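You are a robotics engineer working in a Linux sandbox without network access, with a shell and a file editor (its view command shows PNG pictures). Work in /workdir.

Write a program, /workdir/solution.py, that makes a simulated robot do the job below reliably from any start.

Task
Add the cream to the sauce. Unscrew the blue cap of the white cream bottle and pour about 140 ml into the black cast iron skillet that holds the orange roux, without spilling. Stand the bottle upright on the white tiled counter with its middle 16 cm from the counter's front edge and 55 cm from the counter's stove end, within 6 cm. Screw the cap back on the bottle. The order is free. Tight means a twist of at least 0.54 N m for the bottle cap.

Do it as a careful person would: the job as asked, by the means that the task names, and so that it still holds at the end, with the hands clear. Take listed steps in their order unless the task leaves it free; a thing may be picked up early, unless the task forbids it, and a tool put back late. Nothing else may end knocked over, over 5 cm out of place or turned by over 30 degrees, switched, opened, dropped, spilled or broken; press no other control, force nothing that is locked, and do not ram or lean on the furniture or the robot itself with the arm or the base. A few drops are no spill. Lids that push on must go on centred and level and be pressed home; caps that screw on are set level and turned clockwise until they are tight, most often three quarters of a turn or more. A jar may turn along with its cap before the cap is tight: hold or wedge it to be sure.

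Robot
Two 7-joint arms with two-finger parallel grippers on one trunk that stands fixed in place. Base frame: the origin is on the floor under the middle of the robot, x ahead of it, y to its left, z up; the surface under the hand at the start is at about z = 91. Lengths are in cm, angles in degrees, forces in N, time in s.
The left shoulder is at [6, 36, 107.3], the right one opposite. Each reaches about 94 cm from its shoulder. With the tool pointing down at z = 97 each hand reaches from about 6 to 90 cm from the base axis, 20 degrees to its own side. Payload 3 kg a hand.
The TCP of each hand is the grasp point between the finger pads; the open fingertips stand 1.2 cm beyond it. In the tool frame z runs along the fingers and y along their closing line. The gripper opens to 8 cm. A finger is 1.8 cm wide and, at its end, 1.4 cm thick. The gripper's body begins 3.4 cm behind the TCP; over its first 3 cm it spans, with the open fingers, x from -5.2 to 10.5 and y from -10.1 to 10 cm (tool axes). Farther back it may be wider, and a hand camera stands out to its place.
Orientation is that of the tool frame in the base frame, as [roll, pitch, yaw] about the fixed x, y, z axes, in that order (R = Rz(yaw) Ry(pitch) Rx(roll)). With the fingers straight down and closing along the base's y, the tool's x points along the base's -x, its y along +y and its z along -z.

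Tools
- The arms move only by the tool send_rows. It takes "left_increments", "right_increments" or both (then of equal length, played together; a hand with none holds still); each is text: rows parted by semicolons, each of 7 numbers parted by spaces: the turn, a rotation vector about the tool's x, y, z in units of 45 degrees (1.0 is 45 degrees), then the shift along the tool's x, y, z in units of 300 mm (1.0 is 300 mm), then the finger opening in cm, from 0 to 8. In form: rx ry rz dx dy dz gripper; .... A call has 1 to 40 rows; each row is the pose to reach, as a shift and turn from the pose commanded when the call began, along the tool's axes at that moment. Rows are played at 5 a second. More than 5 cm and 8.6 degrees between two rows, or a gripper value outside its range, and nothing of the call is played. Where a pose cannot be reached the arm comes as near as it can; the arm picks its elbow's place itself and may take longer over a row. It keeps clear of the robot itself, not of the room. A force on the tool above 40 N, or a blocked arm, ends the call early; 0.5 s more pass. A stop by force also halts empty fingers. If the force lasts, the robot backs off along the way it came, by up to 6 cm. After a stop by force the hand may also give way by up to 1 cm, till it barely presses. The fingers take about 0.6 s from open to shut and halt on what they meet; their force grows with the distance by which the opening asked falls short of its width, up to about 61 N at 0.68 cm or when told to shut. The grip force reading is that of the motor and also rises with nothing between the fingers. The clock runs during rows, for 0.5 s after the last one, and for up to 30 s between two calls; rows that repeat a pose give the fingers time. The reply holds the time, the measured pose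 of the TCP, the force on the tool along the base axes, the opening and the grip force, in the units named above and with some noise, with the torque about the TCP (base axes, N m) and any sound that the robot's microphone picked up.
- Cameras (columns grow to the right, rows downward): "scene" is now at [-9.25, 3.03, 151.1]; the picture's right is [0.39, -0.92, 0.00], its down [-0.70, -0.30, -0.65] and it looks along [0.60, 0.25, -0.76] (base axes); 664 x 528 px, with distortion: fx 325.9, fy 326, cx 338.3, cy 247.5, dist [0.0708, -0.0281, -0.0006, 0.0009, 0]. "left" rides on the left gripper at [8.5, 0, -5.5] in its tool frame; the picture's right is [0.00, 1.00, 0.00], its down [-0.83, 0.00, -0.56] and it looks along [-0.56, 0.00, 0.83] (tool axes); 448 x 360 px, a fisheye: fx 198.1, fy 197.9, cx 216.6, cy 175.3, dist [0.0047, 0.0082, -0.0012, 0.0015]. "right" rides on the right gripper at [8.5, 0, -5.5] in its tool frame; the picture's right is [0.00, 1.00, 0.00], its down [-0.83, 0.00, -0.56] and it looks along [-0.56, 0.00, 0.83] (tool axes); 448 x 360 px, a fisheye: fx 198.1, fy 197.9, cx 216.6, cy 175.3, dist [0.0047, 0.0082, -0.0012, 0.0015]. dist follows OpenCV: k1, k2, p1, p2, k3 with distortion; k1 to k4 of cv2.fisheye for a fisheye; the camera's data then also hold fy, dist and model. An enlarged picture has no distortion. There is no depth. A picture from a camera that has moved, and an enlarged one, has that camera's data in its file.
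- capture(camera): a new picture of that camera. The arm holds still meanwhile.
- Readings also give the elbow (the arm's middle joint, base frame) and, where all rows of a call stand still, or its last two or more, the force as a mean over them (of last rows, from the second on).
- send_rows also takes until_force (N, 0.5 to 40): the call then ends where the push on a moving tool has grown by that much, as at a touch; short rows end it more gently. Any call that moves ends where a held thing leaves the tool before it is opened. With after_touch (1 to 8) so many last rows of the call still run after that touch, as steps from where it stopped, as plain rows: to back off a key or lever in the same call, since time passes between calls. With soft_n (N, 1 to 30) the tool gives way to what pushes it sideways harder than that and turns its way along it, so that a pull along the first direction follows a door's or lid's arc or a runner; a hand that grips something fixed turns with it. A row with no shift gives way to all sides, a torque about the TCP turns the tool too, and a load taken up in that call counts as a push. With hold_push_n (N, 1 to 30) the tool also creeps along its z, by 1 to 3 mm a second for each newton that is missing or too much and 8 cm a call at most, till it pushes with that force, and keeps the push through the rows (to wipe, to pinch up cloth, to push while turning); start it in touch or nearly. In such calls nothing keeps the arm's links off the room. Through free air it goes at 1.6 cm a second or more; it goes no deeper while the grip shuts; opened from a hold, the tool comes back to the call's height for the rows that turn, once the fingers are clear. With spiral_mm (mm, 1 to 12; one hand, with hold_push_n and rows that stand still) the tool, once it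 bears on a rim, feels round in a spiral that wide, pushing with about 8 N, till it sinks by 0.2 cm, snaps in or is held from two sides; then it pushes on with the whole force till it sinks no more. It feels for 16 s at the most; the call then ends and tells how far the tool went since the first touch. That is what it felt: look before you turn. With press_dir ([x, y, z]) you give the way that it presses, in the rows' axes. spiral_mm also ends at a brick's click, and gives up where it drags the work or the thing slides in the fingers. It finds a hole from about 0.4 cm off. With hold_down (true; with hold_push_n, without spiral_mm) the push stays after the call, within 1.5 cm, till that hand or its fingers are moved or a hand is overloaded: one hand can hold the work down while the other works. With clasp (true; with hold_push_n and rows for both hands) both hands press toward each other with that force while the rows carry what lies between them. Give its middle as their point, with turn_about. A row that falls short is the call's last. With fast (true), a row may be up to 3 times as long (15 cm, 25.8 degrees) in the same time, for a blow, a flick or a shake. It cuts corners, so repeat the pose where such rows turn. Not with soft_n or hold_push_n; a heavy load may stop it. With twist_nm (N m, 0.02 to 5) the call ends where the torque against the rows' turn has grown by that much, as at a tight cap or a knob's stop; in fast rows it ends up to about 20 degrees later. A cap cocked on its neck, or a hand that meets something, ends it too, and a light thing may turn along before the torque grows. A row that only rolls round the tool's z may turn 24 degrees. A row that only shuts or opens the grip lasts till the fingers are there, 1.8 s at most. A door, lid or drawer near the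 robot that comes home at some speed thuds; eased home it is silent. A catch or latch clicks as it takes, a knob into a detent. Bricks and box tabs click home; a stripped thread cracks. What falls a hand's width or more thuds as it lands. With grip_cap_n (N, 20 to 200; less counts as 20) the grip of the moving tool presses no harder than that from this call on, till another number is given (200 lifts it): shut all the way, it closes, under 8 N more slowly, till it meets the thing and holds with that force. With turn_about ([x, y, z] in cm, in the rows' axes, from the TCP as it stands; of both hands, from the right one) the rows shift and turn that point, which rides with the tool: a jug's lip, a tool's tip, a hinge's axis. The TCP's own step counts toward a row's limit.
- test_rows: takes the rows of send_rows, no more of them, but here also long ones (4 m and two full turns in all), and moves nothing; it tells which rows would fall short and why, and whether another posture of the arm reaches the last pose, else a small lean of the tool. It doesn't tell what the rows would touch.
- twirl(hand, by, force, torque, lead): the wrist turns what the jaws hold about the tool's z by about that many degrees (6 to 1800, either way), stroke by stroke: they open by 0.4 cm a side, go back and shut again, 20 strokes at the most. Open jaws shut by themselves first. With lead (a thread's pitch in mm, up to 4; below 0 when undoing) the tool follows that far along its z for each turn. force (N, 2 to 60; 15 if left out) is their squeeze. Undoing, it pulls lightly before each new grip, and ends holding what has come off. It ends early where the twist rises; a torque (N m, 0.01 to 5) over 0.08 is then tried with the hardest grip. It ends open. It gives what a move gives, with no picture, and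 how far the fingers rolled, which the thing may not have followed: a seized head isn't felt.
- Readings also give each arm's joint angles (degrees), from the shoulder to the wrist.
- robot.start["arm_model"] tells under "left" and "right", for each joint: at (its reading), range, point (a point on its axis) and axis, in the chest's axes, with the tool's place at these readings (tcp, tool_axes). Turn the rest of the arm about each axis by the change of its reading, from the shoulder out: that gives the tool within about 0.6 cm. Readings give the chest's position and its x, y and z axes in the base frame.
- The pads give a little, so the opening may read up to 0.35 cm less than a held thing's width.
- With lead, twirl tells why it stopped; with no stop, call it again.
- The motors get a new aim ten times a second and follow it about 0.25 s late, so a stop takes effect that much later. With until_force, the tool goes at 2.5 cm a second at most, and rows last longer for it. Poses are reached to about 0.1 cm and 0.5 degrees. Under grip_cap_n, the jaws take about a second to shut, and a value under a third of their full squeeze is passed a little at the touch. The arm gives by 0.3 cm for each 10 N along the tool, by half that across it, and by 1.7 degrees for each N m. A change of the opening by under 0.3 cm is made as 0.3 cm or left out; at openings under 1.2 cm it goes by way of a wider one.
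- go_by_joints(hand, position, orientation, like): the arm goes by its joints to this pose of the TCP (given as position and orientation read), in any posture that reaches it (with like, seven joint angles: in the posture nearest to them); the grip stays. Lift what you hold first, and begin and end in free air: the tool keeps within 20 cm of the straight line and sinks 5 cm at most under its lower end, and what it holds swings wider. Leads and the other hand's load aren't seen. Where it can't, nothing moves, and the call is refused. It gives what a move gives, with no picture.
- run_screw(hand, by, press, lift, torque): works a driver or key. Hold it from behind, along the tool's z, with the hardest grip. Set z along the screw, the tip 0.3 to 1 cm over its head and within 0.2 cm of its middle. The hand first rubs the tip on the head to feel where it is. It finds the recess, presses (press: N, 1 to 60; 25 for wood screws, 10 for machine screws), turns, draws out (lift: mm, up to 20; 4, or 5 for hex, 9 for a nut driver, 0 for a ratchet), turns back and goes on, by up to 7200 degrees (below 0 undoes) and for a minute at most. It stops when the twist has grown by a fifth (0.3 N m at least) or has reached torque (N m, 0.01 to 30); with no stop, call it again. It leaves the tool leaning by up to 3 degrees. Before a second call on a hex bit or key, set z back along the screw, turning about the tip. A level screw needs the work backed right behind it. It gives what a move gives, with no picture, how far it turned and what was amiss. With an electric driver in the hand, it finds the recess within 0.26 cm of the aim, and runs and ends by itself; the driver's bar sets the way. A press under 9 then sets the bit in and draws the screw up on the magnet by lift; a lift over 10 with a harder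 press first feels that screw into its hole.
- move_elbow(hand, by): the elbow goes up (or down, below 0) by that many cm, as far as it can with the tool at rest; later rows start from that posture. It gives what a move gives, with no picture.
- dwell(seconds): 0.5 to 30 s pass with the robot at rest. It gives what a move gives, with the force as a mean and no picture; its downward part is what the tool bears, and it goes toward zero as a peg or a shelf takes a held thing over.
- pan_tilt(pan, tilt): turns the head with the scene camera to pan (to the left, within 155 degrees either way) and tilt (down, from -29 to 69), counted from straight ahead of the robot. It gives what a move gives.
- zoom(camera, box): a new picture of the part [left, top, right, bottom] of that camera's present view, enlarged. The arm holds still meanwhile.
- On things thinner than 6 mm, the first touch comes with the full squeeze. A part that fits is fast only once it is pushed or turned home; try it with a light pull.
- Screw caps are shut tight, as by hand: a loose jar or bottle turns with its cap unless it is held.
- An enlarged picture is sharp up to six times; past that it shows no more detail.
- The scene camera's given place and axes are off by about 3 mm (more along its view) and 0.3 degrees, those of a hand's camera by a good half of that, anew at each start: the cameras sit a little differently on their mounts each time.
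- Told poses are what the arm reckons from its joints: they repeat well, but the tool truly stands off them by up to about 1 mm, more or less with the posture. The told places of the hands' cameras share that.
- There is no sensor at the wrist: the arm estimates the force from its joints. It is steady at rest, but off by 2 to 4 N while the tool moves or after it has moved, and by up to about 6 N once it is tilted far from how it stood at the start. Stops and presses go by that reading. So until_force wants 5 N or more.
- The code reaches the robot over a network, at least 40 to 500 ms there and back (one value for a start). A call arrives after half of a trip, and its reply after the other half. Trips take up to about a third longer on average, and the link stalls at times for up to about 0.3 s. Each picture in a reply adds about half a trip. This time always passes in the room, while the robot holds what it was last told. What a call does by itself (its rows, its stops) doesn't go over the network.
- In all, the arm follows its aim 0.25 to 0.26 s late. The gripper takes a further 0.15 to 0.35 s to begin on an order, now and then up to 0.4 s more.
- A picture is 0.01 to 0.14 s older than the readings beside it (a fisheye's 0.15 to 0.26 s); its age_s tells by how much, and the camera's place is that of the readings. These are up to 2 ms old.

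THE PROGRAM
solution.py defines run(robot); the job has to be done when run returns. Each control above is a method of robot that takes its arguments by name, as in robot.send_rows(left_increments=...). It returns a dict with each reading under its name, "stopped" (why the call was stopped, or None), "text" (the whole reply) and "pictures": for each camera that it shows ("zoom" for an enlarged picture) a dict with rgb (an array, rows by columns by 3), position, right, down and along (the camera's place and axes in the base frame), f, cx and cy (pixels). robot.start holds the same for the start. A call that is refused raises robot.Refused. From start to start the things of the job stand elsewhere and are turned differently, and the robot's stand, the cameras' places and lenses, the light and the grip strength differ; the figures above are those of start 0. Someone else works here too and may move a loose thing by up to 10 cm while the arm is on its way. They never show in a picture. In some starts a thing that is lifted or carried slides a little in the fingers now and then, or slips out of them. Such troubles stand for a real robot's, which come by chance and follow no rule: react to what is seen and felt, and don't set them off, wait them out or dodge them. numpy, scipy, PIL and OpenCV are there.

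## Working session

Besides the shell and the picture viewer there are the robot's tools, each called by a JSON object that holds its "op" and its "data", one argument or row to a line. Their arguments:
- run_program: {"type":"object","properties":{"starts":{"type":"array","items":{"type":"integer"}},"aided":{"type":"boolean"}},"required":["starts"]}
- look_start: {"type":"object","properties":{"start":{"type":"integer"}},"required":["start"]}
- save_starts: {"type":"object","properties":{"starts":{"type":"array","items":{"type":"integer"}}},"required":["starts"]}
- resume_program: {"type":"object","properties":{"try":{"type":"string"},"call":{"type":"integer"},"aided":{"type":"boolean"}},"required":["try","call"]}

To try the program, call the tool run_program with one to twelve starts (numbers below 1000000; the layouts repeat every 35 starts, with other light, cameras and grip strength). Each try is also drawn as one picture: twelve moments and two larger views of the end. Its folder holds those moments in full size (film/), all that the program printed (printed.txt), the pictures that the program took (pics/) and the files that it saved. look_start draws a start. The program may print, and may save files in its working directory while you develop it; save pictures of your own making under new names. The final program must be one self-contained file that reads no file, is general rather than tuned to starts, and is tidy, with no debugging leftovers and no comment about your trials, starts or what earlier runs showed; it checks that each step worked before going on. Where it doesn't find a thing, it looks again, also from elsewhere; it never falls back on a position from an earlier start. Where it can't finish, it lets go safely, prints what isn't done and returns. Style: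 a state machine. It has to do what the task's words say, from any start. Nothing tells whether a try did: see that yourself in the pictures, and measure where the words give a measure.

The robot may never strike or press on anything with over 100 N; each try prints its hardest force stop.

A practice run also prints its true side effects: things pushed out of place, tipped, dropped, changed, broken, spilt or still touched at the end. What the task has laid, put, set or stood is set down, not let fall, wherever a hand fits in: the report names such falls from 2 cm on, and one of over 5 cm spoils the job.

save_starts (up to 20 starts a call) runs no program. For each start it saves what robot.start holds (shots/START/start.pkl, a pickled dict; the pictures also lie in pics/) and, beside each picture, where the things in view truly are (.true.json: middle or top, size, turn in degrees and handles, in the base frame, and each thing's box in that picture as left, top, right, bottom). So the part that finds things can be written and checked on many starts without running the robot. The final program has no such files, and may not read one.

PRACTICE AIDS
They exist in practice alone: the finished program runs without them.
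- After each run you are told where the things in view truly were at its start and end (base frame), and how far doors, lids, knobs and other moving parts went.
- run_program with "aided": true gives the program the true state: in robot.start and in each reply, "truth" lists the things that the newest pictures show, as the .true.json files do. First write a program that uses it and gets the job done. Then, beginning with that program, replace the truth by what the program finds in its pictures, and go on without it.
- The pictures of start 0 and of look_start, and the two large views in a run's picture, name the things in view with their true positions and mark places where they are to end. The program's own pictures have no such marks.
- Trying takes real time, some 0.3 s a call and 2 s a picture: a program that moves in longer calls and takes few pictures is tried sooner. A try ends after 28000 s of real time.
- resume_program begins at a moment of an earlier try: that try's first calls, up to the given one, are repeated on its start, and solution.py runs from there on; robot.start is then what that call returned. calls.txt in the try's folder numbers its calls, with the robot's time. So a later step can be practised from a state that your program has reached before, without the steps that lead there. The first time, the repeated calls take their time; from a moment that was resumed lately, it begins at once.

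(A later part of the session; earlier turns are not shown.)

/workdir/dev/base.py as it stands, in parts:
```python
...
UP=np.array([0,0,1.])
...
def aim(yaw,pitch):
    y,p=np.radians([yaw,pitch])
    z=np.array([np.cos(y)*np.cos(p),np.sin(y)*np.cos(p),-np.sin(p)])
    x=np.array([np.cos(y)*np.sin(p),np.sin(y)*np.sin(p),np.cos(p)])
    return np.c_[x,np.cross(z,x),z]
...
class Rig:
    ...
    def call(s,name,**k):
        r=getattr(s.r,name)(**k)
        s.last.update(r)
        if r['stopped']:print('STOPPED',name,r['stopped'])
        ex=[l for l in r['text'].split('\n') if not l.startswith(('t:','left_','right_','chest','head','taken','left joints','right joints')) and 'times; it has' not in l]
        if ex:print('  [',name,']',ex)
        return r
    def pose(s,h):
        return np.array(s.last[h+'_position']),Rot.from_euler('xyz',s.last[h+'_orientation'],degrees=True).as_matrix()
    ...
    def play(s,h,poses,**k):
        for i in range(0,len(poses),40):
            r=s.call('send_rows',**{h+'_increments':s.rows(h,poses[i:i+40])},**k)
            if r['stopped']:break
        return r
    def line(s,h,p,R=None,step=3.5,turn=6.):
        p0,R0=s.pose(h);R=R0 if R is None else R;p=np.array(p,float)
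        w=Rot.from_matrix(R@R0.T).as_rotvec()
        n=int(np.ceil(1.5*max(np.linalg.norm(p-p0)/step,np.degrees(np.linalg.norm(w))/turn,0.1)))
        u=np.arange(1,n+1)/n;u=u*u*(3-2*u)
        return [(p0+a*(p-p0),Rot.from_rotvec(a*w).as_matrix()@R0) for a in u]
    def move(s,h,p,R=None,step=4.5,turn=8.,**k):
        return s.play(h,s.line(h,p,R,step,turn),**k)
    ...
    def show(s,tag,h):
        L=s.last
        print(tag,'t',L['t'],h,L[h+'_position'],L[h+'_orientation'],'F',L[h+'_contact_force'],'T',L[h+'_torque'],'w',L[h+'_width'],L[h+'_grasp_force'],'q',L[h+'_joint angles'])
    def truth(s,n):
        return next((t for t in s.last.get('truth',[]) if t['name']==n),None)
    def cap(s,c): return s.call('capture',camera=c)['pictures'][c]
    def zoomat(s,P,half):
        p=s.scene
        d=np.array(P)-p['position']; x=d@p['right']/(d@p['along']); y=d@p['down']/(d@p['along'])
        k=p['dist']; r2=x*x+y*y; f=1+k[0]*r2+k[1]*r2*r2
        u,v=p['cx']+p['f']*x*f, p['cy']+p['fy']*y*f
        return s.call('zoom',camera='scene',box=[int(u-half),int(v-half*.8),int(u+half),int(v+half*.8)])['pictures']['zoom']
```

```bash
cd /workdir; cat > dev/mont.py <<'EOF'
import sys,glob,cv2,numpy as np
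out,cols,w=sys.argv[1],int(sys.argv[2]),int(sys.argv[3])
fs=[f for a in sys.argv[4:] for f in sorted(glob.glob(a))]
h=int(w*.8);rows=(len(fs)+cols-1)//cols
M=np.zeros((rows*h,cols*w,3),np.uint8)
for i,f in enumerate(fs):
    im=cv2.imread(f);s=min(w/im.shape[1],h/im.shape[0]);im=cv2.resize(im,None,fx=s,fy=s,interpolation=cv2.INTER_AREA if s<1 else cv2.INTER_CUBIC)[:h,:w].copy()
    parts=f.split('/');tag=(parts[-3].split('start')[-1]+' ' if len(parts)>2 else '')+parts[-1][:-4]
    cv2.putText(im,tag,(3,14),0,.45,(0,255,0),1)
    M[i//cols*h:i//cols*h+im.shape[0],i%cols*w:i%cols*w+im.shape[1]]=im
cv2.imwrite(out,M)
EOF
head -12 runs/004_start0/printed.txt; python3 dev/mont.py tmp/a.png 4 448 'runs/004_start0/pics/0[0-9][1-9]_right.png' 'runs/004_start0/pics/0[1-9]0_right.png' 'runs/004_start0/pics/*zoom.png'
```

```text
pre0 t 7.3 right [55.0, -17.99, 121.97] [84.2, -89.8, 156.0] F [0.1, 2.5, 0.6] T [-0.35, -0.38, -0.1] w 7.99 0.1 q [8.7, -22.5, -2.1, 143.1, 110.1, 58.8, 53.2]
pre t 10.3 right [80.04, -4.4, 111.39] [-121.3, -89.7, -19.1] F [3.5, 1.5, 3.2] T [-0.42, -0.15, 0.25] w 7.99 0.2 q [17.3, 28.2, 4.8, 91.7, 146.0, 33.7, 27.1]
pre t 12.0 right [83.84, -1.12, 109.64] [-151.8, -90.0, 12.0] F [1.1, -0.4, 1.5] T [-0.4, -0.23, 0.2] w 7.99 0.0 q [19.3, 38.7, 4.9, 77.5, 144.5, 30.2, 28.5]
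at t 13.8 right [87.46, 1.96, 109.42] [-95.2, -90.0, -44.8] F [1.2, 1.7, 0.9] T [-0.33, -0.32, -0.09] w 7.99 0.1 q [22.1, 50.3, 4.6, 58.6, 138.8, 23.2, 35.2]
shut t 16.3 right [87.48, 1.92, 109.43] [-24.5, -90.0, -115.4] F [2.0, 2.0, 0.8] T [-0.26, -0.33, -0.05] w 4.59 60.4 q [22.1, 50.3, 4.6, 58.7, 139.0, 23.3, 35.0]
lift t 18.0 right [86.99, 1.47, 115.42] [1.4, -90.0, -141.3] F [2.8, 0.5, -3.7] T [-0.21, -0.28, 0.21] w 4.59 59.1 q [22.0, 46.0, 5.6, 58.2, 132.2, 19.2, 42.1]
{'name': 'crema bottle', 'centre': [87.2, 1.5, 107.3], 'size': [7.5, 7.5, 18.1], 'yaw': -86.0, 'tilt': 0, 'foot_top_z': [98.3, 116.4]}
mid t 21.8 right [59.98, -0.79, 115.51] [14.5, -90.0, -129.8] F [2.0, 0.9, -4.4] T [-0.17, -0.36, 0.11] w 4.59 58.9 q [13.2, 0.7, 12.1, 126.4, 126.3, 52.0, 39.8]
{'name': 'crema bottle', 'centre': [60.1, -0.6, 107.3], 'size': [7.5, 7.5, 18.1], 'yaw': -61.0, 'tilt': 0, 'foot_top_z': [98.2, 116.4]}
over t 25.8 right [33.02, -10.05, 114.95] [-54.3, -89.9, -25.8] F [0.5, 2.8, -5.8] T [0.12, -0.24, -0.09] w 4.59 59.7 q [12.2, -34.1, -1.6, 162.9, 89.9, 88.8, 51.3]
{'name': 'crema bottle', 'centre': [32.9, -9.9, 106.8], 'size': [7.5, 7.5, 18.1], 'yaw': -26.0, 'tilt': 0, 'foot_top_z': [97.7, 115.8]}
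low t 27.6 right [33.01, -10.05, 109.98] [-47.3, -89.9, -32.8] F [-0.9, 3.3, -4.2] T [-0.24, -0.34, -0.15] w 4.59 59.2 q [12.4, -26.7, -1.9, 164.3, 90.0, 88.9, 42.5]
```

View /workdir/tmp/a.png

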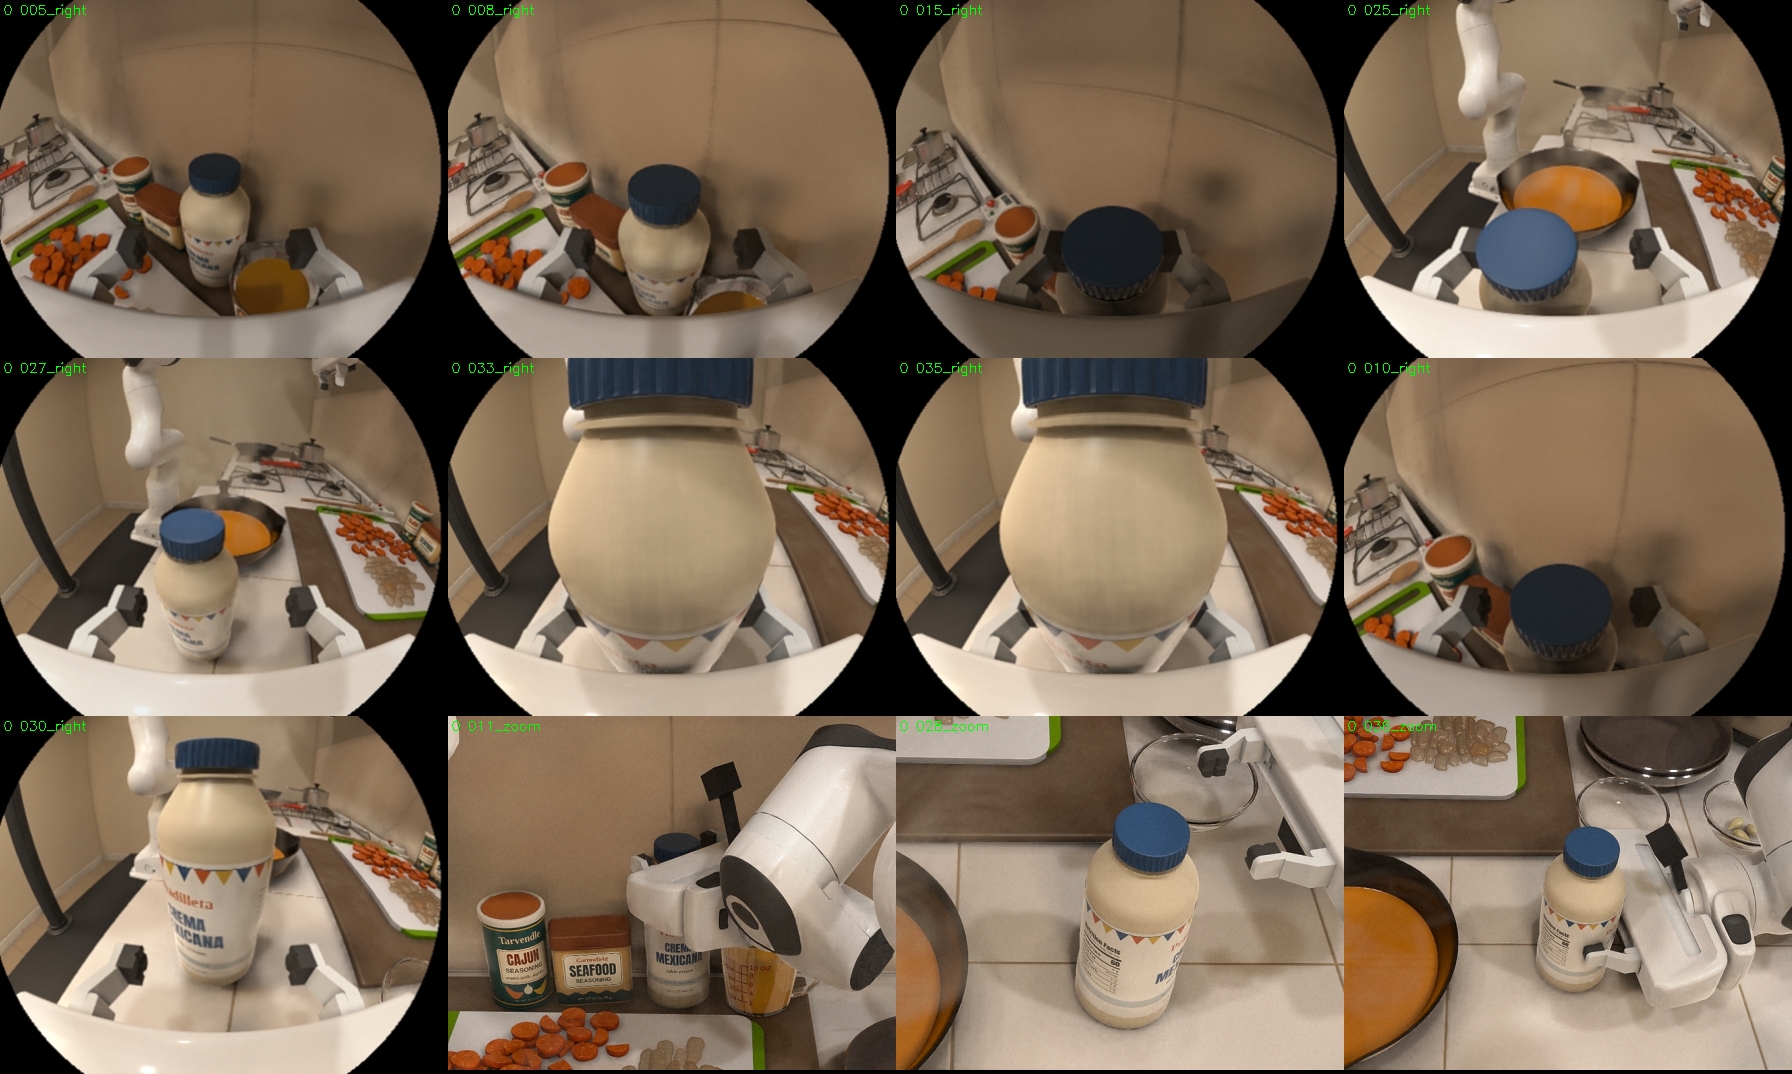

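```bash
cd /workdir/dev; tail -5 ../runs/004_start0/calls.txt; cat > e2.py <<'EOF'
def run(robot):
    g=Rig(robot)
    print(robot.start.keys())
    h='left'
    g.scene=g.cap('scene')
    b=g.truth('bottle cap');print(b)
    p,R=g.pose('right');cap=p+.55*R[:,2];cap[2]=108.6
    D=aim(180,90)
    g.move(h,cap+8*UP,D);g.show('pre',h);g.cap(h)
    g.move(h,cap+.2*UP,D,step=2);g.show('at',h);g.cap(h);g.cap('scene')
    for i in range(2):
        r=g.call('twirl',hand=h,by=-900,force=30,torque=2.5,lead=-3);print(r['text']);g.show('tw',h);g.show('tw','right')
        g.cap('right');print(g.truth('bottle cap'),g.truth('crema bottle'))
        if r['left_width']<4.9:break
    g.grip[h]=0
    p,R=g.pose(h)
    g.move(h,p+4*UP,step=1,until_force=10,grip_cap_n=30);g.show('up',h);g.cap(h);g.cap('right');print(g.truth('bottle cap'),g.truth('crema bottle'))
    g.zoomat(cap,70)
    g.move(h,p+12*UP+[8,0,0]);g.show('up',h);g.cap(h)
    g.move(h,p+12*UP+[18,20,0]);g.show('up',h);g.zoomat(cap,55)
EOF
cat base.py e2.py > ../solution.py
```

```text
28 39.2 s capture
29 41.3 s send_rows
30 41.5 s capture
31 41.8 s zoom
32 42.1 s capture
```

{"op": "resume_program", "data": {
  "try": "004_start0",
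  "call": 34,
  "aided": true
}}

```text
refused: call: 1 to 32 in that try
```

{"op": "resume_program", "data": {
  "try": "004_start0",
  "call": 29,
  "aided": true
}}

```text
start 0: the program ran to its end; ended at 93 s after 16 calls; force stops 0; side effects: crema is still touched; crema/cap is still touched; picture: runs/005_start0/film.png
truly, at the start (base frame, cm): crema bottle middle [87.7, 2.1, 101.2], turned -86.0 degrees; cast iron skillet middle [29.3, 20.7, 93.5], turned 98.0 degrees; front counter top [30.0, -37.0, 91.0], turned -90.0 degrees; sausage slice middle [64.8, 21.2, 94.7], turned -47.0 degrees; sausage slice middle [62.9, 19.9, 94.1], turned -156.0 degrees; sausage slice middle [59.5, 17.6, 93.5], turned -23.0 degrees; sausage slice middle [62.6, 23.6, 93.4], turned 111.0 degrees; sausage slice middle [62.2, 19.5, 93.4], turned 44.0 degrees; sausage slice middle [64.1, 27.1, 93.4], turned -173.0 degrees; sausage slice middle [66.5, 24.1, 94.1], turned 70.0 degrees; sausage half slice middle [61.1, 15.6, 93.4], turned 100.0 degrees; sausage slice middle [65.2, 18.1, 94.2], turned -64.0 degrees; sausage slice middle [67.7, 18.8, 94.9], turned -114.0 degrees; sausage slice middle [63.8, 15.3, 94.1], turned 3.0 degrees; sausage slice middle [65.9, 24.5, 93.4], turned -148.0 degrees; sausage slice middle [67.5, 21.0, 94.2], turned 162.0 degrees
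truly, at the end (base frame, cm): crema bottle middle [31.2, -10.4, 100.1], turned -25.0 degrees; cast iron skillet middle [29.3, 20.7, 93.5], turned 98.0 degrees; front counter top [30.0, -37.0, 91.0], turned -90.0 degrees; bottle cap middle [49.2, 9.6, 121.2], turned 13.0 degrees; prep bowl middle [50.9, -18.5, 93.2], turned -90.0 degrees; garlic clove middle [49.3, -33.8, 91.9], turned -120.0 degrees; prep bowl middle [50.5, -34.2, 93.2], turned -60.0 degrees; sausage half slice middle [60.6, 11.2, 93.5], turned -178.0 degrees; garlic clove middle [51.4, -33.4, 91.9], turned 120.0 degrees; sausage slice middle [59.5, 17.6, 93.5], turned -23.0 degrees; sausage half slice middle [61.1, 15.6, 93.4], turned 100.0 degrees; garlic clove middle [50.7, -35.4, 91.9], turned 0.0 degrees; sausage half slice middle [62.7, 10.4, 93.5], turned 178.0 degrees; shrimp piece middle [62.0, 4.5, 93.6], turned 179.0 degrees; shrimp piece middle [64.1, 3.8, 94.4], turned -86.0 degrees; sausage slice middle [63.8, 15.3, 94.1], turned 3.0 degrees
8, 36.5, 111.7, 4.7, 74.8, 57.8]
at t 47.5 left [31.28, -10.6, 109.42] [-178.6, 0.4, 179.9] F [-3.0, -0.1, 16.1] T [-0.36, -0.15, -0.07] w 7.99 0.0 q [23.2, -5.9, 37.1, 120.9, 4.4, 62.5, 58.1]
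STOPPED twirl it has come off its thread and is still held
  [ twirl ] ['fingers rolled: -400.0', 'strokes: 3', 'stopped: it has come off its thread and is still held']
t: 84.8
left_position: [31.17, -10.38, 110.19]
left_orientation: [180.0, 0.2, -140.6]
left_contact_force: [-1.9, -0.5, -1.5]
left_torque: [0.16, -0.15, 0.18]
left_width: 4.66
left_grasp_force: 28.3
left_joint angles: [23.4, -5.9, 37.0, 119.3, 3.6, 65.5, 98.2]
left_elbow: [7.11, 30.11, 139.41]
right_position: [31.32, -10.93, 98.95]
right_orientation: [-120.5, -90.0, 40.4]
right_contact_force: [-0.9, 3.8, -1.1]
right_torque: [0.1, -0.37, -0.11]
right_width: 7.34
right_grasp_force: 60.9
right_joint angles: [12.9, -7.6, -3.8, 165.7, 89.1, 89.7, 22.0]
right_elbow: [9.99, -35.59, 139.69]
chest position: [-0.0, 0.0, 107.3]
chest axes: [[1.0, 0.0, 0.0], [0.0, 1.0, 0.0], [0.0, 0.0, 1.0]]
head pan, tilt: [0.1, 45.0]
fingers rolled: -400.0
strokes: 3
stopped: it has come off its thread and is still held
tw t 84.8 left [31.17, -10.38, 110.19] [180.0, 0.2, -140.6] F [-1.9, -0.5, -1.5] T [0.16, -0.15, 0.18] w 4.66 28.3 q [23.4, -5.9, 37.0, 119.3, 3.6, 65.5, 98.2]
tw t 84.8 right [31.32, -10.93, 98.95] [-120.5, -90.0, 40.4] F [-0.9, 3.8, -1.1] T [0.1, -0.37, -0.11] w 7.34 60.9 q [12.9, -7.6, -3.8, 165.7, 89.1, 89.7, 22.0]
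{'name': 'bottle cap', 'centre': [31.2, -10.4, 109.6], 'size': [4.8, 4.8, 1.5], 'yaw': 13.0, 'tilt': 0, 'foot_top_z': [108.8, 110.3]} {'name': 'crema bottle', 'centre': [31.2, -10.4, 100.1], 'size': [7.5, 7.5, 18.1], 'yaw': -25.0, 'tilt': 0, 'foot_top_z': [91.0, 109.1]}
up t 87.5 left [31.23, -10.32, 114.21] [-180.0, 0.2, -140.5] F [0.5, 1.9, -0.7] T [0.06, 0.29, -0.04] w 4.66 30.6 q [23.2, -7.3, 36.5, 114.7, 4.4, 71.3, 97.6]
{'name': 'bottle cap', 'centre': [31.2, -10.4, 113.6], 'size': [4.8, 4.8, 1.5], 'yaw': 13.0, 'tilt': 0, 'foot_top_z': [112.8, 114.3]} {'name': 'crema bottle', 'centre': [31.2, -10.4, 100.1], 'size': [7.5, 7.5, 18.1], 'yaw': -25.0, 'tilt': 0, 'foot_top_z': [91.0, 109.1]}
up t 89.8 left [39.17, -10.41, 122.18] [-180.0, 0.2, -140.5] F [-1.6, 0.1, 1.8] T [0.15, 0.05, 0.07] w 4.66 30.1 q [20.9, 2.2, 34.4, 94.1, -1.5, 84.2, 94.9]
up t 92.4 left [49.15, 9.68, 122.25] [-180.0, 0.2, -140.5] F [0.3, 0.0, 1.0] T [0.09, 0.12, 0.09] w 4.66 29.6 q [9.9, -10.7, 19.5, 107.6, 3.4, 82.5, 68.0]
```

```bash
cd /workdir; head -4 runs/005_start0/printed.txt; ls runs/005_start0/pics/*.png | xargs -n1 basename | tr '\n' ' '; tail -16 runs/005_start0/calls.txt | tr '\n' ';'; python3 dev/mont.py tmp/a.png 4 448 'runs/005_start0/pics/03[6-9]*.png' 'runs/005_start0/pics/0[45]*.png'
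```

```text
dict_keys(['stopped', 'text', 't', 'left_position', 'left_orientation', 'left_contact_force', 'left_mean force', 'left_torque', 'left_width', 'left_grasp_force', 'left_joint angles', 'left_elbow', 'right_position', 'right_orientation', 'right_contact_force', 'right_mean force', 'right_torque', 'right_width', 'right_grasp_force', 'right_joint angles', 'right_elbow', "right joints allow a turn about the tool's z of", 'chest position', 'chest axes', 'head pan, tilt', 'truth', 'pictures', 'arm_model'])
{'name': 'bottle cap', 'centre': [31.3, -10.4, 108.7], 'size': [4.8, 4.8, 1.5], 'yaw': -25.0, 'tilt': 0, 'foot_top_z': [107.9, 109.4]}
pre t 45.3 left [31.21, -10.37, 116.57] [179.9, 0.0, 180.0] F [0.1, 2.5, 1.3] T [0.04, 0.05, -0.05] w 7.99 0.0 q [22.8, -7.8, 36.5, 111.7, 4.7, 74.8, 57.8]
at t 47.5 left [31.28, -10.6, 109.42] [-178.6, 0.4, 179.9] F [-3.0, -0.1, 16.1] T [-0.36, -0.15, -0.07] w 7.99 0.0 q [23.2, -5.9, 37.1, 120.9, 4.4, 62.5, 58.1]
037_scene.png 039_left.png 042_left.png 043_scene.png 046_right.png 048_left.png 049_right.png 050_zoom.png 053_left.png 055_zoom.png 30 41.5 s capture;31 45.3 s send_rows;32 45.5 s capture;33 47.5 s send_rows;34 47.7 s capture;35 48.0 s capture;36 84.8 s twirl;37 84.9 s capture;38 87.5 s send_rows;39 87.7 s capture;40 87.9 s capture;41 88.2 s zoom;42 89.8 s send_rows;43 90.0 s capture;44 92.4 s send_rows;45 92.6 s zoom;
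```

View /workdir/tmp/a.png

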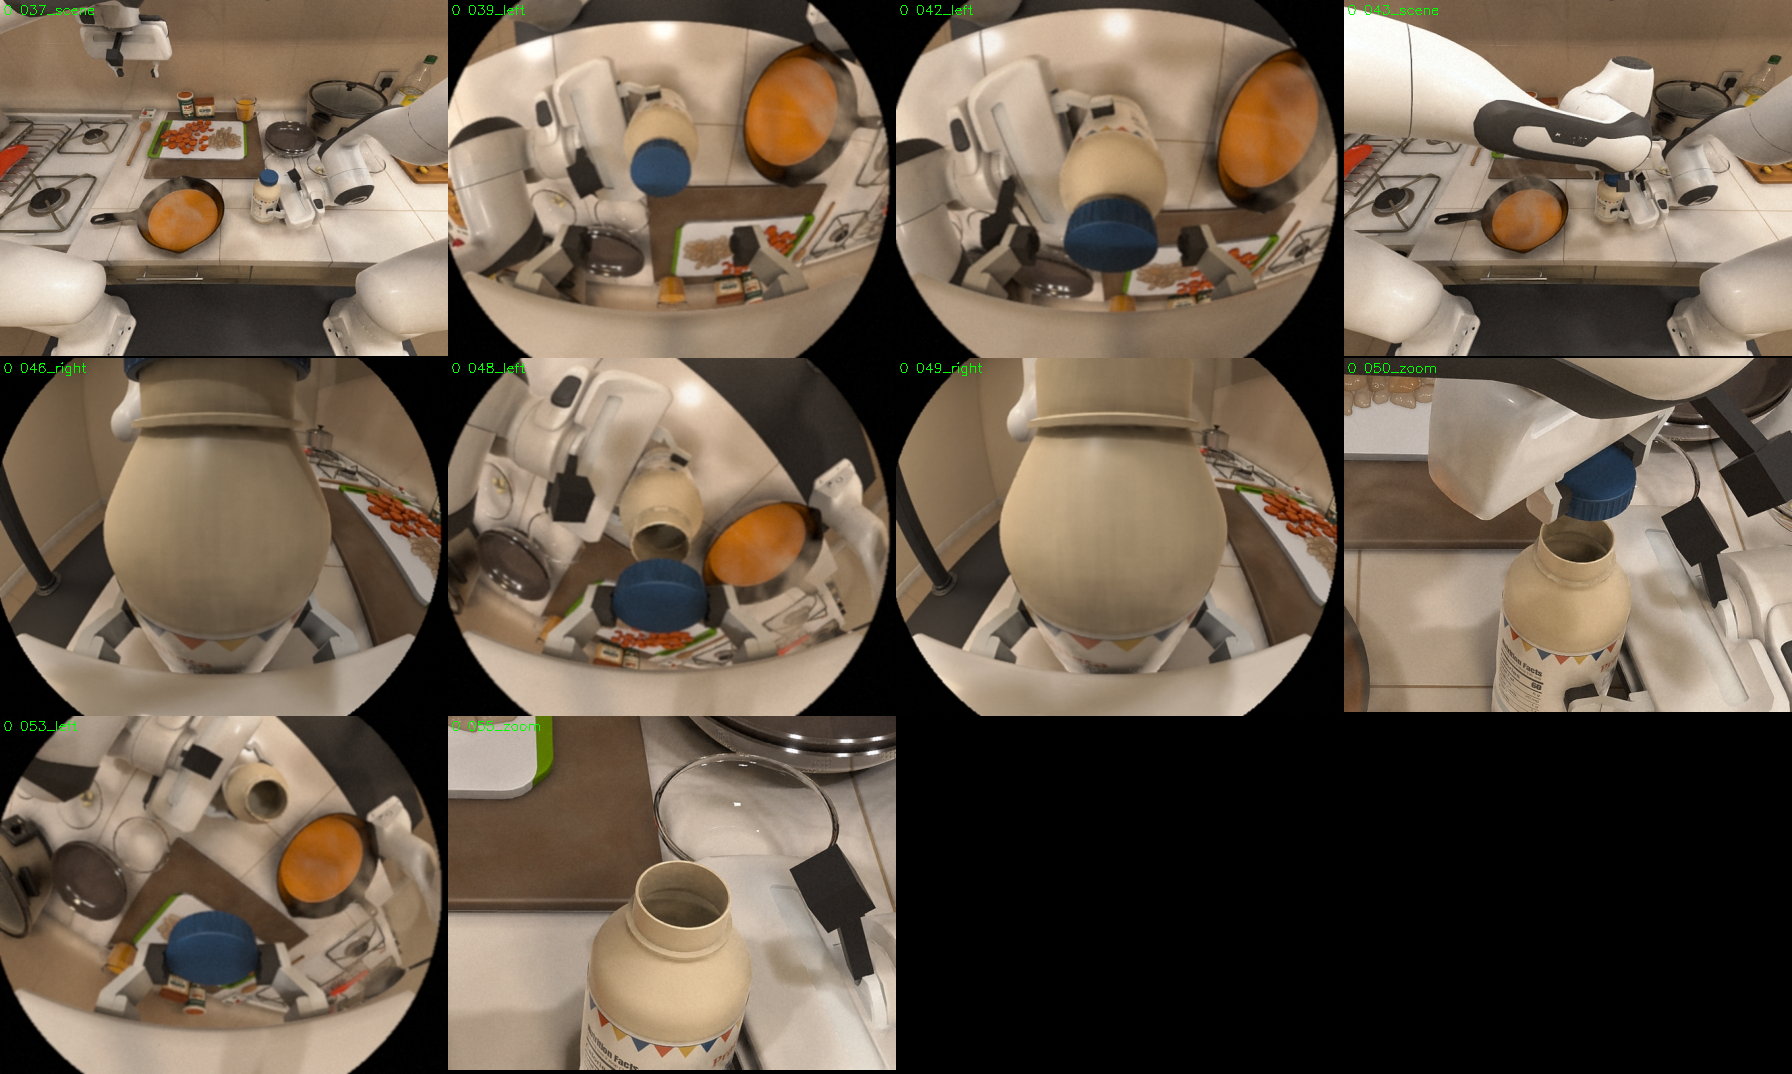

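```bash
cd /workdir/dev; cat > e3.py <<'EOF'
def run(robot):
    g=Rig(robot)
    h='right'
    p,R=g.pose(h)
    def w(tag,s=2):
        r=g.call('dwell',seconds=s);print(tag,r['t'],r[h+'_mean force'],r[h+'_torque'],r[h+'_joint angles'])
    A=p+[3,0,10]
    g.move(h,A,R,step=2)
    for k in range(4):
        g.move(h,A+3*UP,R);g.move(h,A,R);w('from above')
        g.move(h,A-3*UP,R);g.move(h,A,R);w('from below')
    for k in range(2):
        g.move(h,A,aim(100,35));w('tilt')
        g.move(h,A,R);w('untilt')
        g.move(h,A+3*UP,R);g.move(h,A,R);w('from above')
        g.move(h,A-3*UP,R);g.move(h,A,R);w('from below')
    for k in range(3):w('rest',5)
    for k in range(1,6):
        g.move(h,A+.3*k*UP,R);w('creep')
EOF
cat base.py e3.py > ../solution.py
```

```text
(no output)
```

{"op": "resume_program", "data": {
  "try": "005_start0",
  "call": 44
}}

```text
start 0: the program ran to its end; ended at 205 s after 58 calls; force stops 0; side effects: crema is still touched; crema/cap is still touched; picture: runs/006_start0/film.png
truly, at the start (base frame, cm): crema bottle middle [87.7, 2.1, 101.2], turned -86.0 degrees; cast iron skillet middle [29.3, 20.7, 93.5], turned 98.0 degrees; front counter top [30.0, -37.0, 91.0], turned -90.0 degrees; sausage slice middle [64.8, 21.2, 94.7], turned -47.0 degrees; sausage slice middle [62.9, 19.9, 94.1], turned -156.0 degrees; sausage slice middle [59.5, 17.6, 93.5], turned -23.0 degrees; sausage slice middle [62.6, 23.6, 93.4], turned 111.0 degrees; sausage slice middle [62.2, 19.5, 93.4], turned 44.0 degrees; sausage slice middle [64.1, 27.1, 93.4], turned -173.0 degrees; sausage slice middle [66.5, 24.1, 94.1], turned 70.0 degrees; sausage half slice middle [61.1, 15.6, 93.4], turned 100.0 degrees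; sausage slice middle [65.2, 18.1, 94.2], turned -64.0 degrees; sausage slice middle [67.7, 18.8, 94.9], turned -114.0 degrees; sausage slice middle [63.8, 15.3, 94.1], turned 3.0 degrees; sausage slice middle [65.9, 24.5, 93.4], turned -148.0 degrees; sausage slice middle [67.5, 21.0, 94.2], turned 162.0 degrees
truly, at the end (base frame, cm): crema bottle middle [34.2, -10.2, 111.5], turned -31.0 degrees; cast iron skillet middle [29.3, 20.7, 93.5], turned 98.0 degrees; front counter top [30.0, -37.0, 91.0], turned -90.0 degrees; bottle cap middle [49.1, 9.6, 121.2], turned 13.0 degrees; prep bowl middle [50.9, -18.5, 93.2], turned -90.0 degrees; sausage half slice middle [60.6, 11.2, 93.5], turned -178.0 degrees; sausage slice middle [59.5, 17.6, 93.5], turned -23.0 degrees; sausage half slice middle [61.1, 15.6, 93.4], turned 100.0 degrees; sausage half slice middle [62.7, 10.4, 93.5], turned 178.0 degrees; shrimp piece middle [62.0, 4.5, 93.6], turned 179.0 degrees; shrimp piece middle [64.1, 3.8, 94.4], turned -86.0 degrees; sausage slice middle [63.8, 15.3, 94.1], turned 3.0 degrees; shrimp piece middle [63.4, 6.1, 93.6], turned 179.0 degrees; shrimp piece middle [63.9, 7.8, 93.5], turned -179.0 degrees; shrimp piece middle [62.8, 2.8, 93.5], turned 176.0 degrees; shrimp piece middle [64.6, 1.8, 94.4], turned -173.0 degrees
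from above 99.2 [0.6, 2.99, -3.52] [-0.32, -0.32, -0.02] [12.4, -22.8, -4.1, 162.4, 87.9, 89.5, 40.5]
from below 103.7 [0.0, 3.26, -4.32] [-0.14, -0.24, -0.08] [12.4, -23.1, -4.0, 162.6, 88.0, 89.1, 40.7]
from above 108.6 [-1.23, 2.97, -3.85] [-0.11, -0.27, -0.29] [12.6, -22.6, -4.4, 162.3, 87.7, 89.7, 40.5]
from below 113.3 [0.26, 2.31, -5.14] [-0.16, -0.36, -0.07] [12.6, -23.1, -4.3, 162.6, 88.1, 89.2, 40.4]
from above 118.0 [1.66, 3.06, -4.12] [-0.14, -0.24, 0.06] [12.7, -23.1, -4.5, 162.6, 87.9, 89.2, 40.4]
from below 122.4 [0.67, 2.45, -5.95] [-0.02, -0.26, -0.14] [12.8, -22.6, -4.5, 162.3, 87.6, 89.5, 40.4]
from above 127.1 [-0.56, 3.88, -4.98] [0.0, -0.35, -0.2] [12.9, -22.8, -4.7, 162.4, 88.0, 89.4, 40.4]
from below 131.8 [-1.0, 2.82, -6.32] [0.1, -0.27, -0.2] [12.9, -23.0, -4.7, 162.7, 88.0, 89.3, 40.2]
tilt 136.6 [-0.13, 1.19, -4.77] [-0.18, -0.22, -0.18] [10.2, -36.3, 9.3, 158.4, 67.2, 69.3, 64.7]
untilt 141.4 [0.75, 3.65, -4.38] [-0.11, -0.35, 0.0] [13.8, -23.0, -5.5, 162.6, 87.9, 89.0, 40.3]
from above 146.2 [0.57, 3.07, -2.43] [-0.3, -0.39, -0.08] [13.8, -22.7, -5.7, 162.2, 87.3, 89.2, 40.4]
from below 151.0 [0.77, 3.34, -5.19] [-0.1, -0.2, -0.12] [13.9, -22.9, -5.5, 162.5, 87.8, 88.7, 40.4]
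tilt 155.8 [-0.22, 0.46, -4.98] [0.1, -0.2, -0.24] [11.1, -36.8, 8.7, 158.9, 67.4, 68.5, 64.9]
untilt 160.6 [-0.32, 1.36, -5.81] [0.04, -0.28, -0.13] [14.7, -22.7, -6.4, 162.3, 87.1, 88.9, 40.6]
from above 165.3 [1.01, 2.68, -3.7] [-0.14, -0.36, -0.06] [14.7, -22.6, -6.6, 162.2, 87.1, 89.1, 40.7]
from below 169.8 [1.28, 1.65, -5.1] [-0.09, -0.27, -0.02] [14.8, -23.1, -6.4, 162.6, 87.5, 88.5, 40.3]
rest 175.6 [1.27, 1.64, -5.07] [-0.09, -0.28, -0.01] [14.8, -23.1, -6.4, 162.6, 87.5, 88.5, 40.3]
rest 181.2 [1.29, 1.61, -5.07] [-0.09, -0.27, -0.02] [14.8, -23.1, -6.4, 162.6, 87.5, 88.5, 40.3]
rest 186.9 [1.33, 1.59, -5.07] [-0.09, -0.27, -0.01] [14.8, -23.1, -6.4, 162.6, 87.5, 88.5, 40.3]
creep 190.5 [1.53, 2.29, -5.68] [-0.03, -0.26, -0.04] [14.7, -23.8, -6.4, 162.6, 87.5, 88.4, 41.0]
creep 194.1 [-0.29, 2.67, -4.88] [-0.05, -0.26, -0.27] [14.8, -23.4, -6.6, 162.2, 87.3, 89.2, 41.4]
creep 197.7 [-0.48, 2.3, -4.44] [-0.15, -0.33, -0.26] [14.7, -24.6, -6.3, 162.3, 87.4, 88.3, 42.1]
creep 201.3 [1.11, 1.8, -5.96] [0.02, -0.31, -0.01] [14.7, -24.8, -6.5, 162.5, 87.6, 88.7, 42.6]
creep 204.9 [0.18, 2.46, -5.99] [0.02, -0.27, -0.11] [14.8, -25.1, -6.4, 162.0, 87.3, 88.8, 43.0]
```

```bash
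cd /workdir; cat runs/006_start0/printed.txt
```

```text
from above 99.2 [0.6, 2.99, -3.52] [-0.32, -0.32, -0.02] [12.4, -22.8, -4.1, 162.4, 87.9, 89.5, 40.5]
from below 103.7 [0.0, 3.26, -4.32] [-0.14, -0.24, -0.08] [12.4, -23.1, -4.0, 162.6, 88.0, 89.1, 40.7]
from above 108.6 [-1.23, 2.97, -3.85] [-0.11, -0.27, -0.29] [12.6, -22.6, -4.4, 162.3, 87.7, 89.7, 40.5]
from below 113.3 [0.26, 2.31, -5.14] [-0.16, -0.36, -0.07] [12.6, -23.1, -4.3, 162.6, 88.1, 89.2, 40.4]
from above 118.0 [1.66, 3.06, -4.12] [-0.14, -0.24, 0.06] [12.7, -23.1, -4.5, 162.6, 87.9, 89.2, 40.4]
from below 122.4 [0.67, 2.45, -5.95] [-0.02, -0.26, -0.14] [12.8, -22.6, -4.5, 162.3, 87.6, 89.5, 40.4]
from above 127.1 [-0.56, 3.88, -4.98] [0.0, -0.35, -0.2] [12.9, -22.8, -4.7, 162.4, 88.0, 89.4, 40.4]
from below 131.8 [-1.0, 2.82, -6.32] [0.1, -0.27, -0.2] [12.9, -23.0, -4.7, 162.7, 88.0, 89.3, 40.2]
tilt 136.6 [-0.13, 1.19, -4.77] [-0.18, -0.22, -0.18] [10.2, -36.3, 9.3, 158.4, 67.2, 69.3, 64.7]
untilt 141.4 [0.75, 3.65, -4.38] [-0.11, -0.35, 0.0] [13.8, -23.0, -5.5, 162.6, 87.9, 89.0, 40.3]
from above 146.2 [0.57, 3.07, -2.43] [-0.3, -0.39, -0.08] [13.8, -22.7, -5.7, 162.2, 87.3, 89.2, 40.4]
from below 151.0 [0.77, 3.34, -5.19] [-0.1, -0.2, -0.12] [13.9, -22.9, -5.5, 162.5, 87.8, 88.7, 40.4]
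tilt 155.8 [-0.22, 0.46, -4.98] [0.1, -0.2, -0.24] [11.1, -36.8, 8.7, 158.9, 67.4, 68.5, 64.9]
untilt 160.6 [-0.32, 1.36, -5.81] [0.04, -0.28, -0.13] [14.7, -22.7, -6.4, 162.3, 87.1, 88.9, 40.6]
from above 165.3 [1.01, 2.68, -3.7] [-0.14, -0.36, -0.06] [14.7, -22.6, -6.6, 162.2, 87.1, 89.1, 40.7]
from below 169.8 [1.28, 1.65, -5.1] [-0.09, -0.27, -0.02] [14.8, -23.1, -6.4, 162.6, 87.5, 88.5, 40.3]
rest 175.6 [1.27, 1.64, -5.07] [-0.09, -0.28, -0.01] [14.8, -23.1, -6.4, 162.6, 87.5, 88.5, 40.3]
rest 181.2 [1.29, 1.61, -5.07] [-0.09, -0.27, -0.02] [14.8, -23.1, -6.4, 162.6, 87.5, 88.5, 40.3]
rest 186.9 [1.33, 1.59, -5.07] [-0.09, -0.27, -0.01] [14.8, -23.1, -6.4, 162.6, 87.5, 88.5, 40.3]
creep 190.5 [1.53, 2.29, -5.68] [-0.03, -0.26, -0.04] [14.7, -23.8, -6.4, 162.6, 87.5, 88.4, 41.0]
creep 194.1 [-0.29, 2.67, -4.88] [-0.05, -0.26, -0.27] [14.8, -23.4, -6.6, 162.2, 87.3, 89.2, 41.4]
creep 197.7 [-0.48, 2.3, -4.44] [-0.15, -0.33, -0.26] [14.7, -24.6, -6.3, 162.3, 87.4, 88.3, 42.1]
creep 201.3 [1.11, 1.8, -5.96] [0.02, -0.31, -0.01] [14.7, -24.8, -6.5, 162.5, 87.6, 88.7, 42.6]
creep 204.9 [0.18, 2.46, -5.99] [0.02, -0.27, -0.11] [14.8, -25.1, -6.4, 162.0, 87.3, 88.8, 43.0]
```

```bash
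cd /workdir/dev; cat > e4.py <<'EOF'
def run(robot):
    g=Rig(robot)
    h='right'
    p,R=g.pose('left');g.move('left',[45,35,128],R)
    g.scene=g.cap('scene')
    p,R=g.pose(h)
    lip=np.array([18.1-7.96,0,.55+2.0])
    pan=np.array([30.2,14.2,0]);yaw=125;fw=aim(yaw,0)[:,2]
    def pose(t):
        R=aim(yaw,t);a=np.radians(t)
        L=pan-2*fw+UP*(97.5+18.1*np.cos(a)+1.75*np.sin(a))
        return L-R@lip,R
    g.move(h,p+8*UP,R,step=3)
    g.move(h,*pose(40),step=3,turn=5);g.show('40',h)
    for t in range(48,76,3):
        g.play(h,g.line(h,*pose(t),turn=4.6));t0=g.last['t'];f=[g.last[h+'_contact_force'][2]]
        for k in range(3):
            r=g.call('dwell',seconds=1);f.append((round(r['t']-t0,1),r[h+'_mean force'][2]))
            if k==0:g.zoomat(pan+UP*101,75)
        print(t,round(np.degrees(np.arccos(g.pose(h)[1][2,0])),2),t0,f,g.truth('crema bottle')['tilt'],g.last[h+'_joint angles'][6])
    for k in range(5):
        r=g.call('dwell',seconds=2);print(r['t'],r[h+'_mean force'])
    g.zoomat(pan+UP*101,75)
    g.move(h,*pose(40),turn=5);g.zoomat(pan+UP*95,75)
EOF
cat base.py e4.py > ../solution.py
```

```text
(no output)
```

{"op": "resume_program", "data": {
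  "try": "005_start0",
  "call": 44,
  "aided": true
}}

```text
start 0: the program ran to its end; ended at 182 s after 62 calls; force stops 0; side effects: crema tipped; crema is still touched; crema/cap is still touched; picture: runs/007_start0/film.png
truly, at the start (base frame, cm): crema bottle middle [87.7, 2.1, 101.2], turned -86.0 degrees; cast iron skillet middle [29.3, 20.7, 93.5], turned 98.0 degrees; front counter top [30.0, -37.0, 91.0], turned -90.0 degrees; sausage slice middle [64.8, 21.2, 94.7], turned -47.0 degrees; sausage slice middle [62.9, 19.9, 94.1], turned -156.0 degrees; sausage slice middle [59.5, 17.6, 93.5], turned -23.0 degrees; sausage slice middle [62.6, 23.6, 93.4], turned 111.0 degrees; sausage slice middle [62.2, 19.5, 93.4], turned 44.0 degrees; sausage slice middle [64.1, 27.1, 93.4], turned -173.0 degrees; sausage slice middle [66.5, 24.1, 94.1], turned 70.0 degrees; sausage half slice middle [61.1, 15.6, 93.4], turned 100.0 degrees; sausage slice middle [65.2, 18.1, 94.2], turned -64.0 degrees; sausage slice middle [67.7, 18.8, 94.9], turned -114.0 degrees; sausage slice middle [63.8, 15.3, 94.1], turned 3.0 degrees; sausage slice middle [65.9, 24.5, 93.4], turned -148.0 degrees; sausage slice middle [67.5, 21.0, 94.2], turned 162.0 degrees
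truly, at the end (base frame, cm): crema bottle middle [35.6, 6.6, 106.8], turned 7.0 degrees; cast iron skillet middle [29.3, 20.7, 93.5], turned 98.0 degrees; front counter top [30.0, -37.0, 91.0], turned -90.0 degrees; bottle cap middle [44.9, 35.0, 127.0], turned 13.0 degrees; sausage half slice middle [60.6, 11.2, 93.5], turned -178.0 degrees; sausage slice middle [59.5, 17.6, 93.5], turned -23.0 degrees; sausage half slice middle [61.1, 15.6, 93.4], turned 100.0 degrees; shrimp piece middle [63.1, -3.1, 93.6], turned -61.0 degrees; prep bowl middle [50.9, -18.5, 93.2], turned -90.0 degrees; top drawer middle [40.6, 18.0, 78.0], slid to 0.0 (shut 0.0, open 47.5); sausage slice middle [63.8, 15.3, 94.1], turned 3.0 degrees; sausage slice middle [62.2, 19.5, 93.4], turned 44.0 degrees; sausage slice middle [64.4, 15.7, 93.5], turned -123.0 degrees; sausage slice middle [62.9, 19.9, 94.1], turned -156.0 degrees; shrimp piece middle [65.9, -2.6, 94.4], turned -104.0 degrees; shrimp piece middle [65.2, -3.8, 93.6], turned -115.0 degrees
truly, parts that move: top drawer slides from 0 (shut) to 475 (open) mm: 0 at the start, 0 to 0 on the way, 0 at the end
40 t 100.6 right [36.33, 5.62, 106.45] [179.9, -50.1, 124.9] F [-0.3, 1.3, -5.6] T [-0.01, -0.1, -0.23] w 7.34 60.5 q [21.4, -5.3, 18.0, 132.1, 59.7, 65.1, 61.5]
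48 48.1 101.9 [-4.9, (1.7, -4.95), (3.7, -4.96), (5.4, -4.97)] 48 66.7
51 51.1 108.2 [-5.5, (1.7, -5.36), (3.6, -5.37), (5.3, -5.39)] 51 68.7
54 53.8 114.4 [-4.0, (1.7, -4.01), (3.8, -4.01), (5.4, -4.02)] 54 70.7
57 57.0 121.0 [-4.6, (1.6, -4.53), (3.6, -4.47), (5.3, -4.46)] 57 73.5
60 60.0 127.4 [-5.9, (1.7, -5.42), (3.7, -5.43), (5.5, -5.45)] 60 75.8
63 62.8 133.7 [-5.1, (1.7, -5.19), (3.7, -5.16), (5.4, -5.17)] 63 78.0
66 66.3 140.2 [-6.3, (1.7, -6.25), (3.7, -6.27), (5.4, -6.28)] 66 80.7
69 69.1 146.5 [-5.0, (1.7, -4.99), (3.6, -4.96), (5.3, -4.95)] 69 83.5
72 71.9 152.7 [-4.0, (1.7, -4.05), (3.7, -4.05), (5.4, -4.07)] 72 86.3
75 74.9 159.2 [-4.0, (1.7, -4.01), (3.7, -4.02), (5.4, -3.97)] 75 88.7
167.3 [-0.14, 1.74, -3.96]
170.0 [-0.17, 1.72, -3.95]
172.7 [-0.18, 1.71, -3.92]
175.3 [-0.19, 1.72, -3.93]
178.0 [-0.18, 1.71, -3.93]
```

```bash
cd /workdir; python3 dev/mont.py tmp/a.png 4 448 $(ls runs/007_start0/pics/*zoom.png | tail -12)
```

```text
(no output)
```

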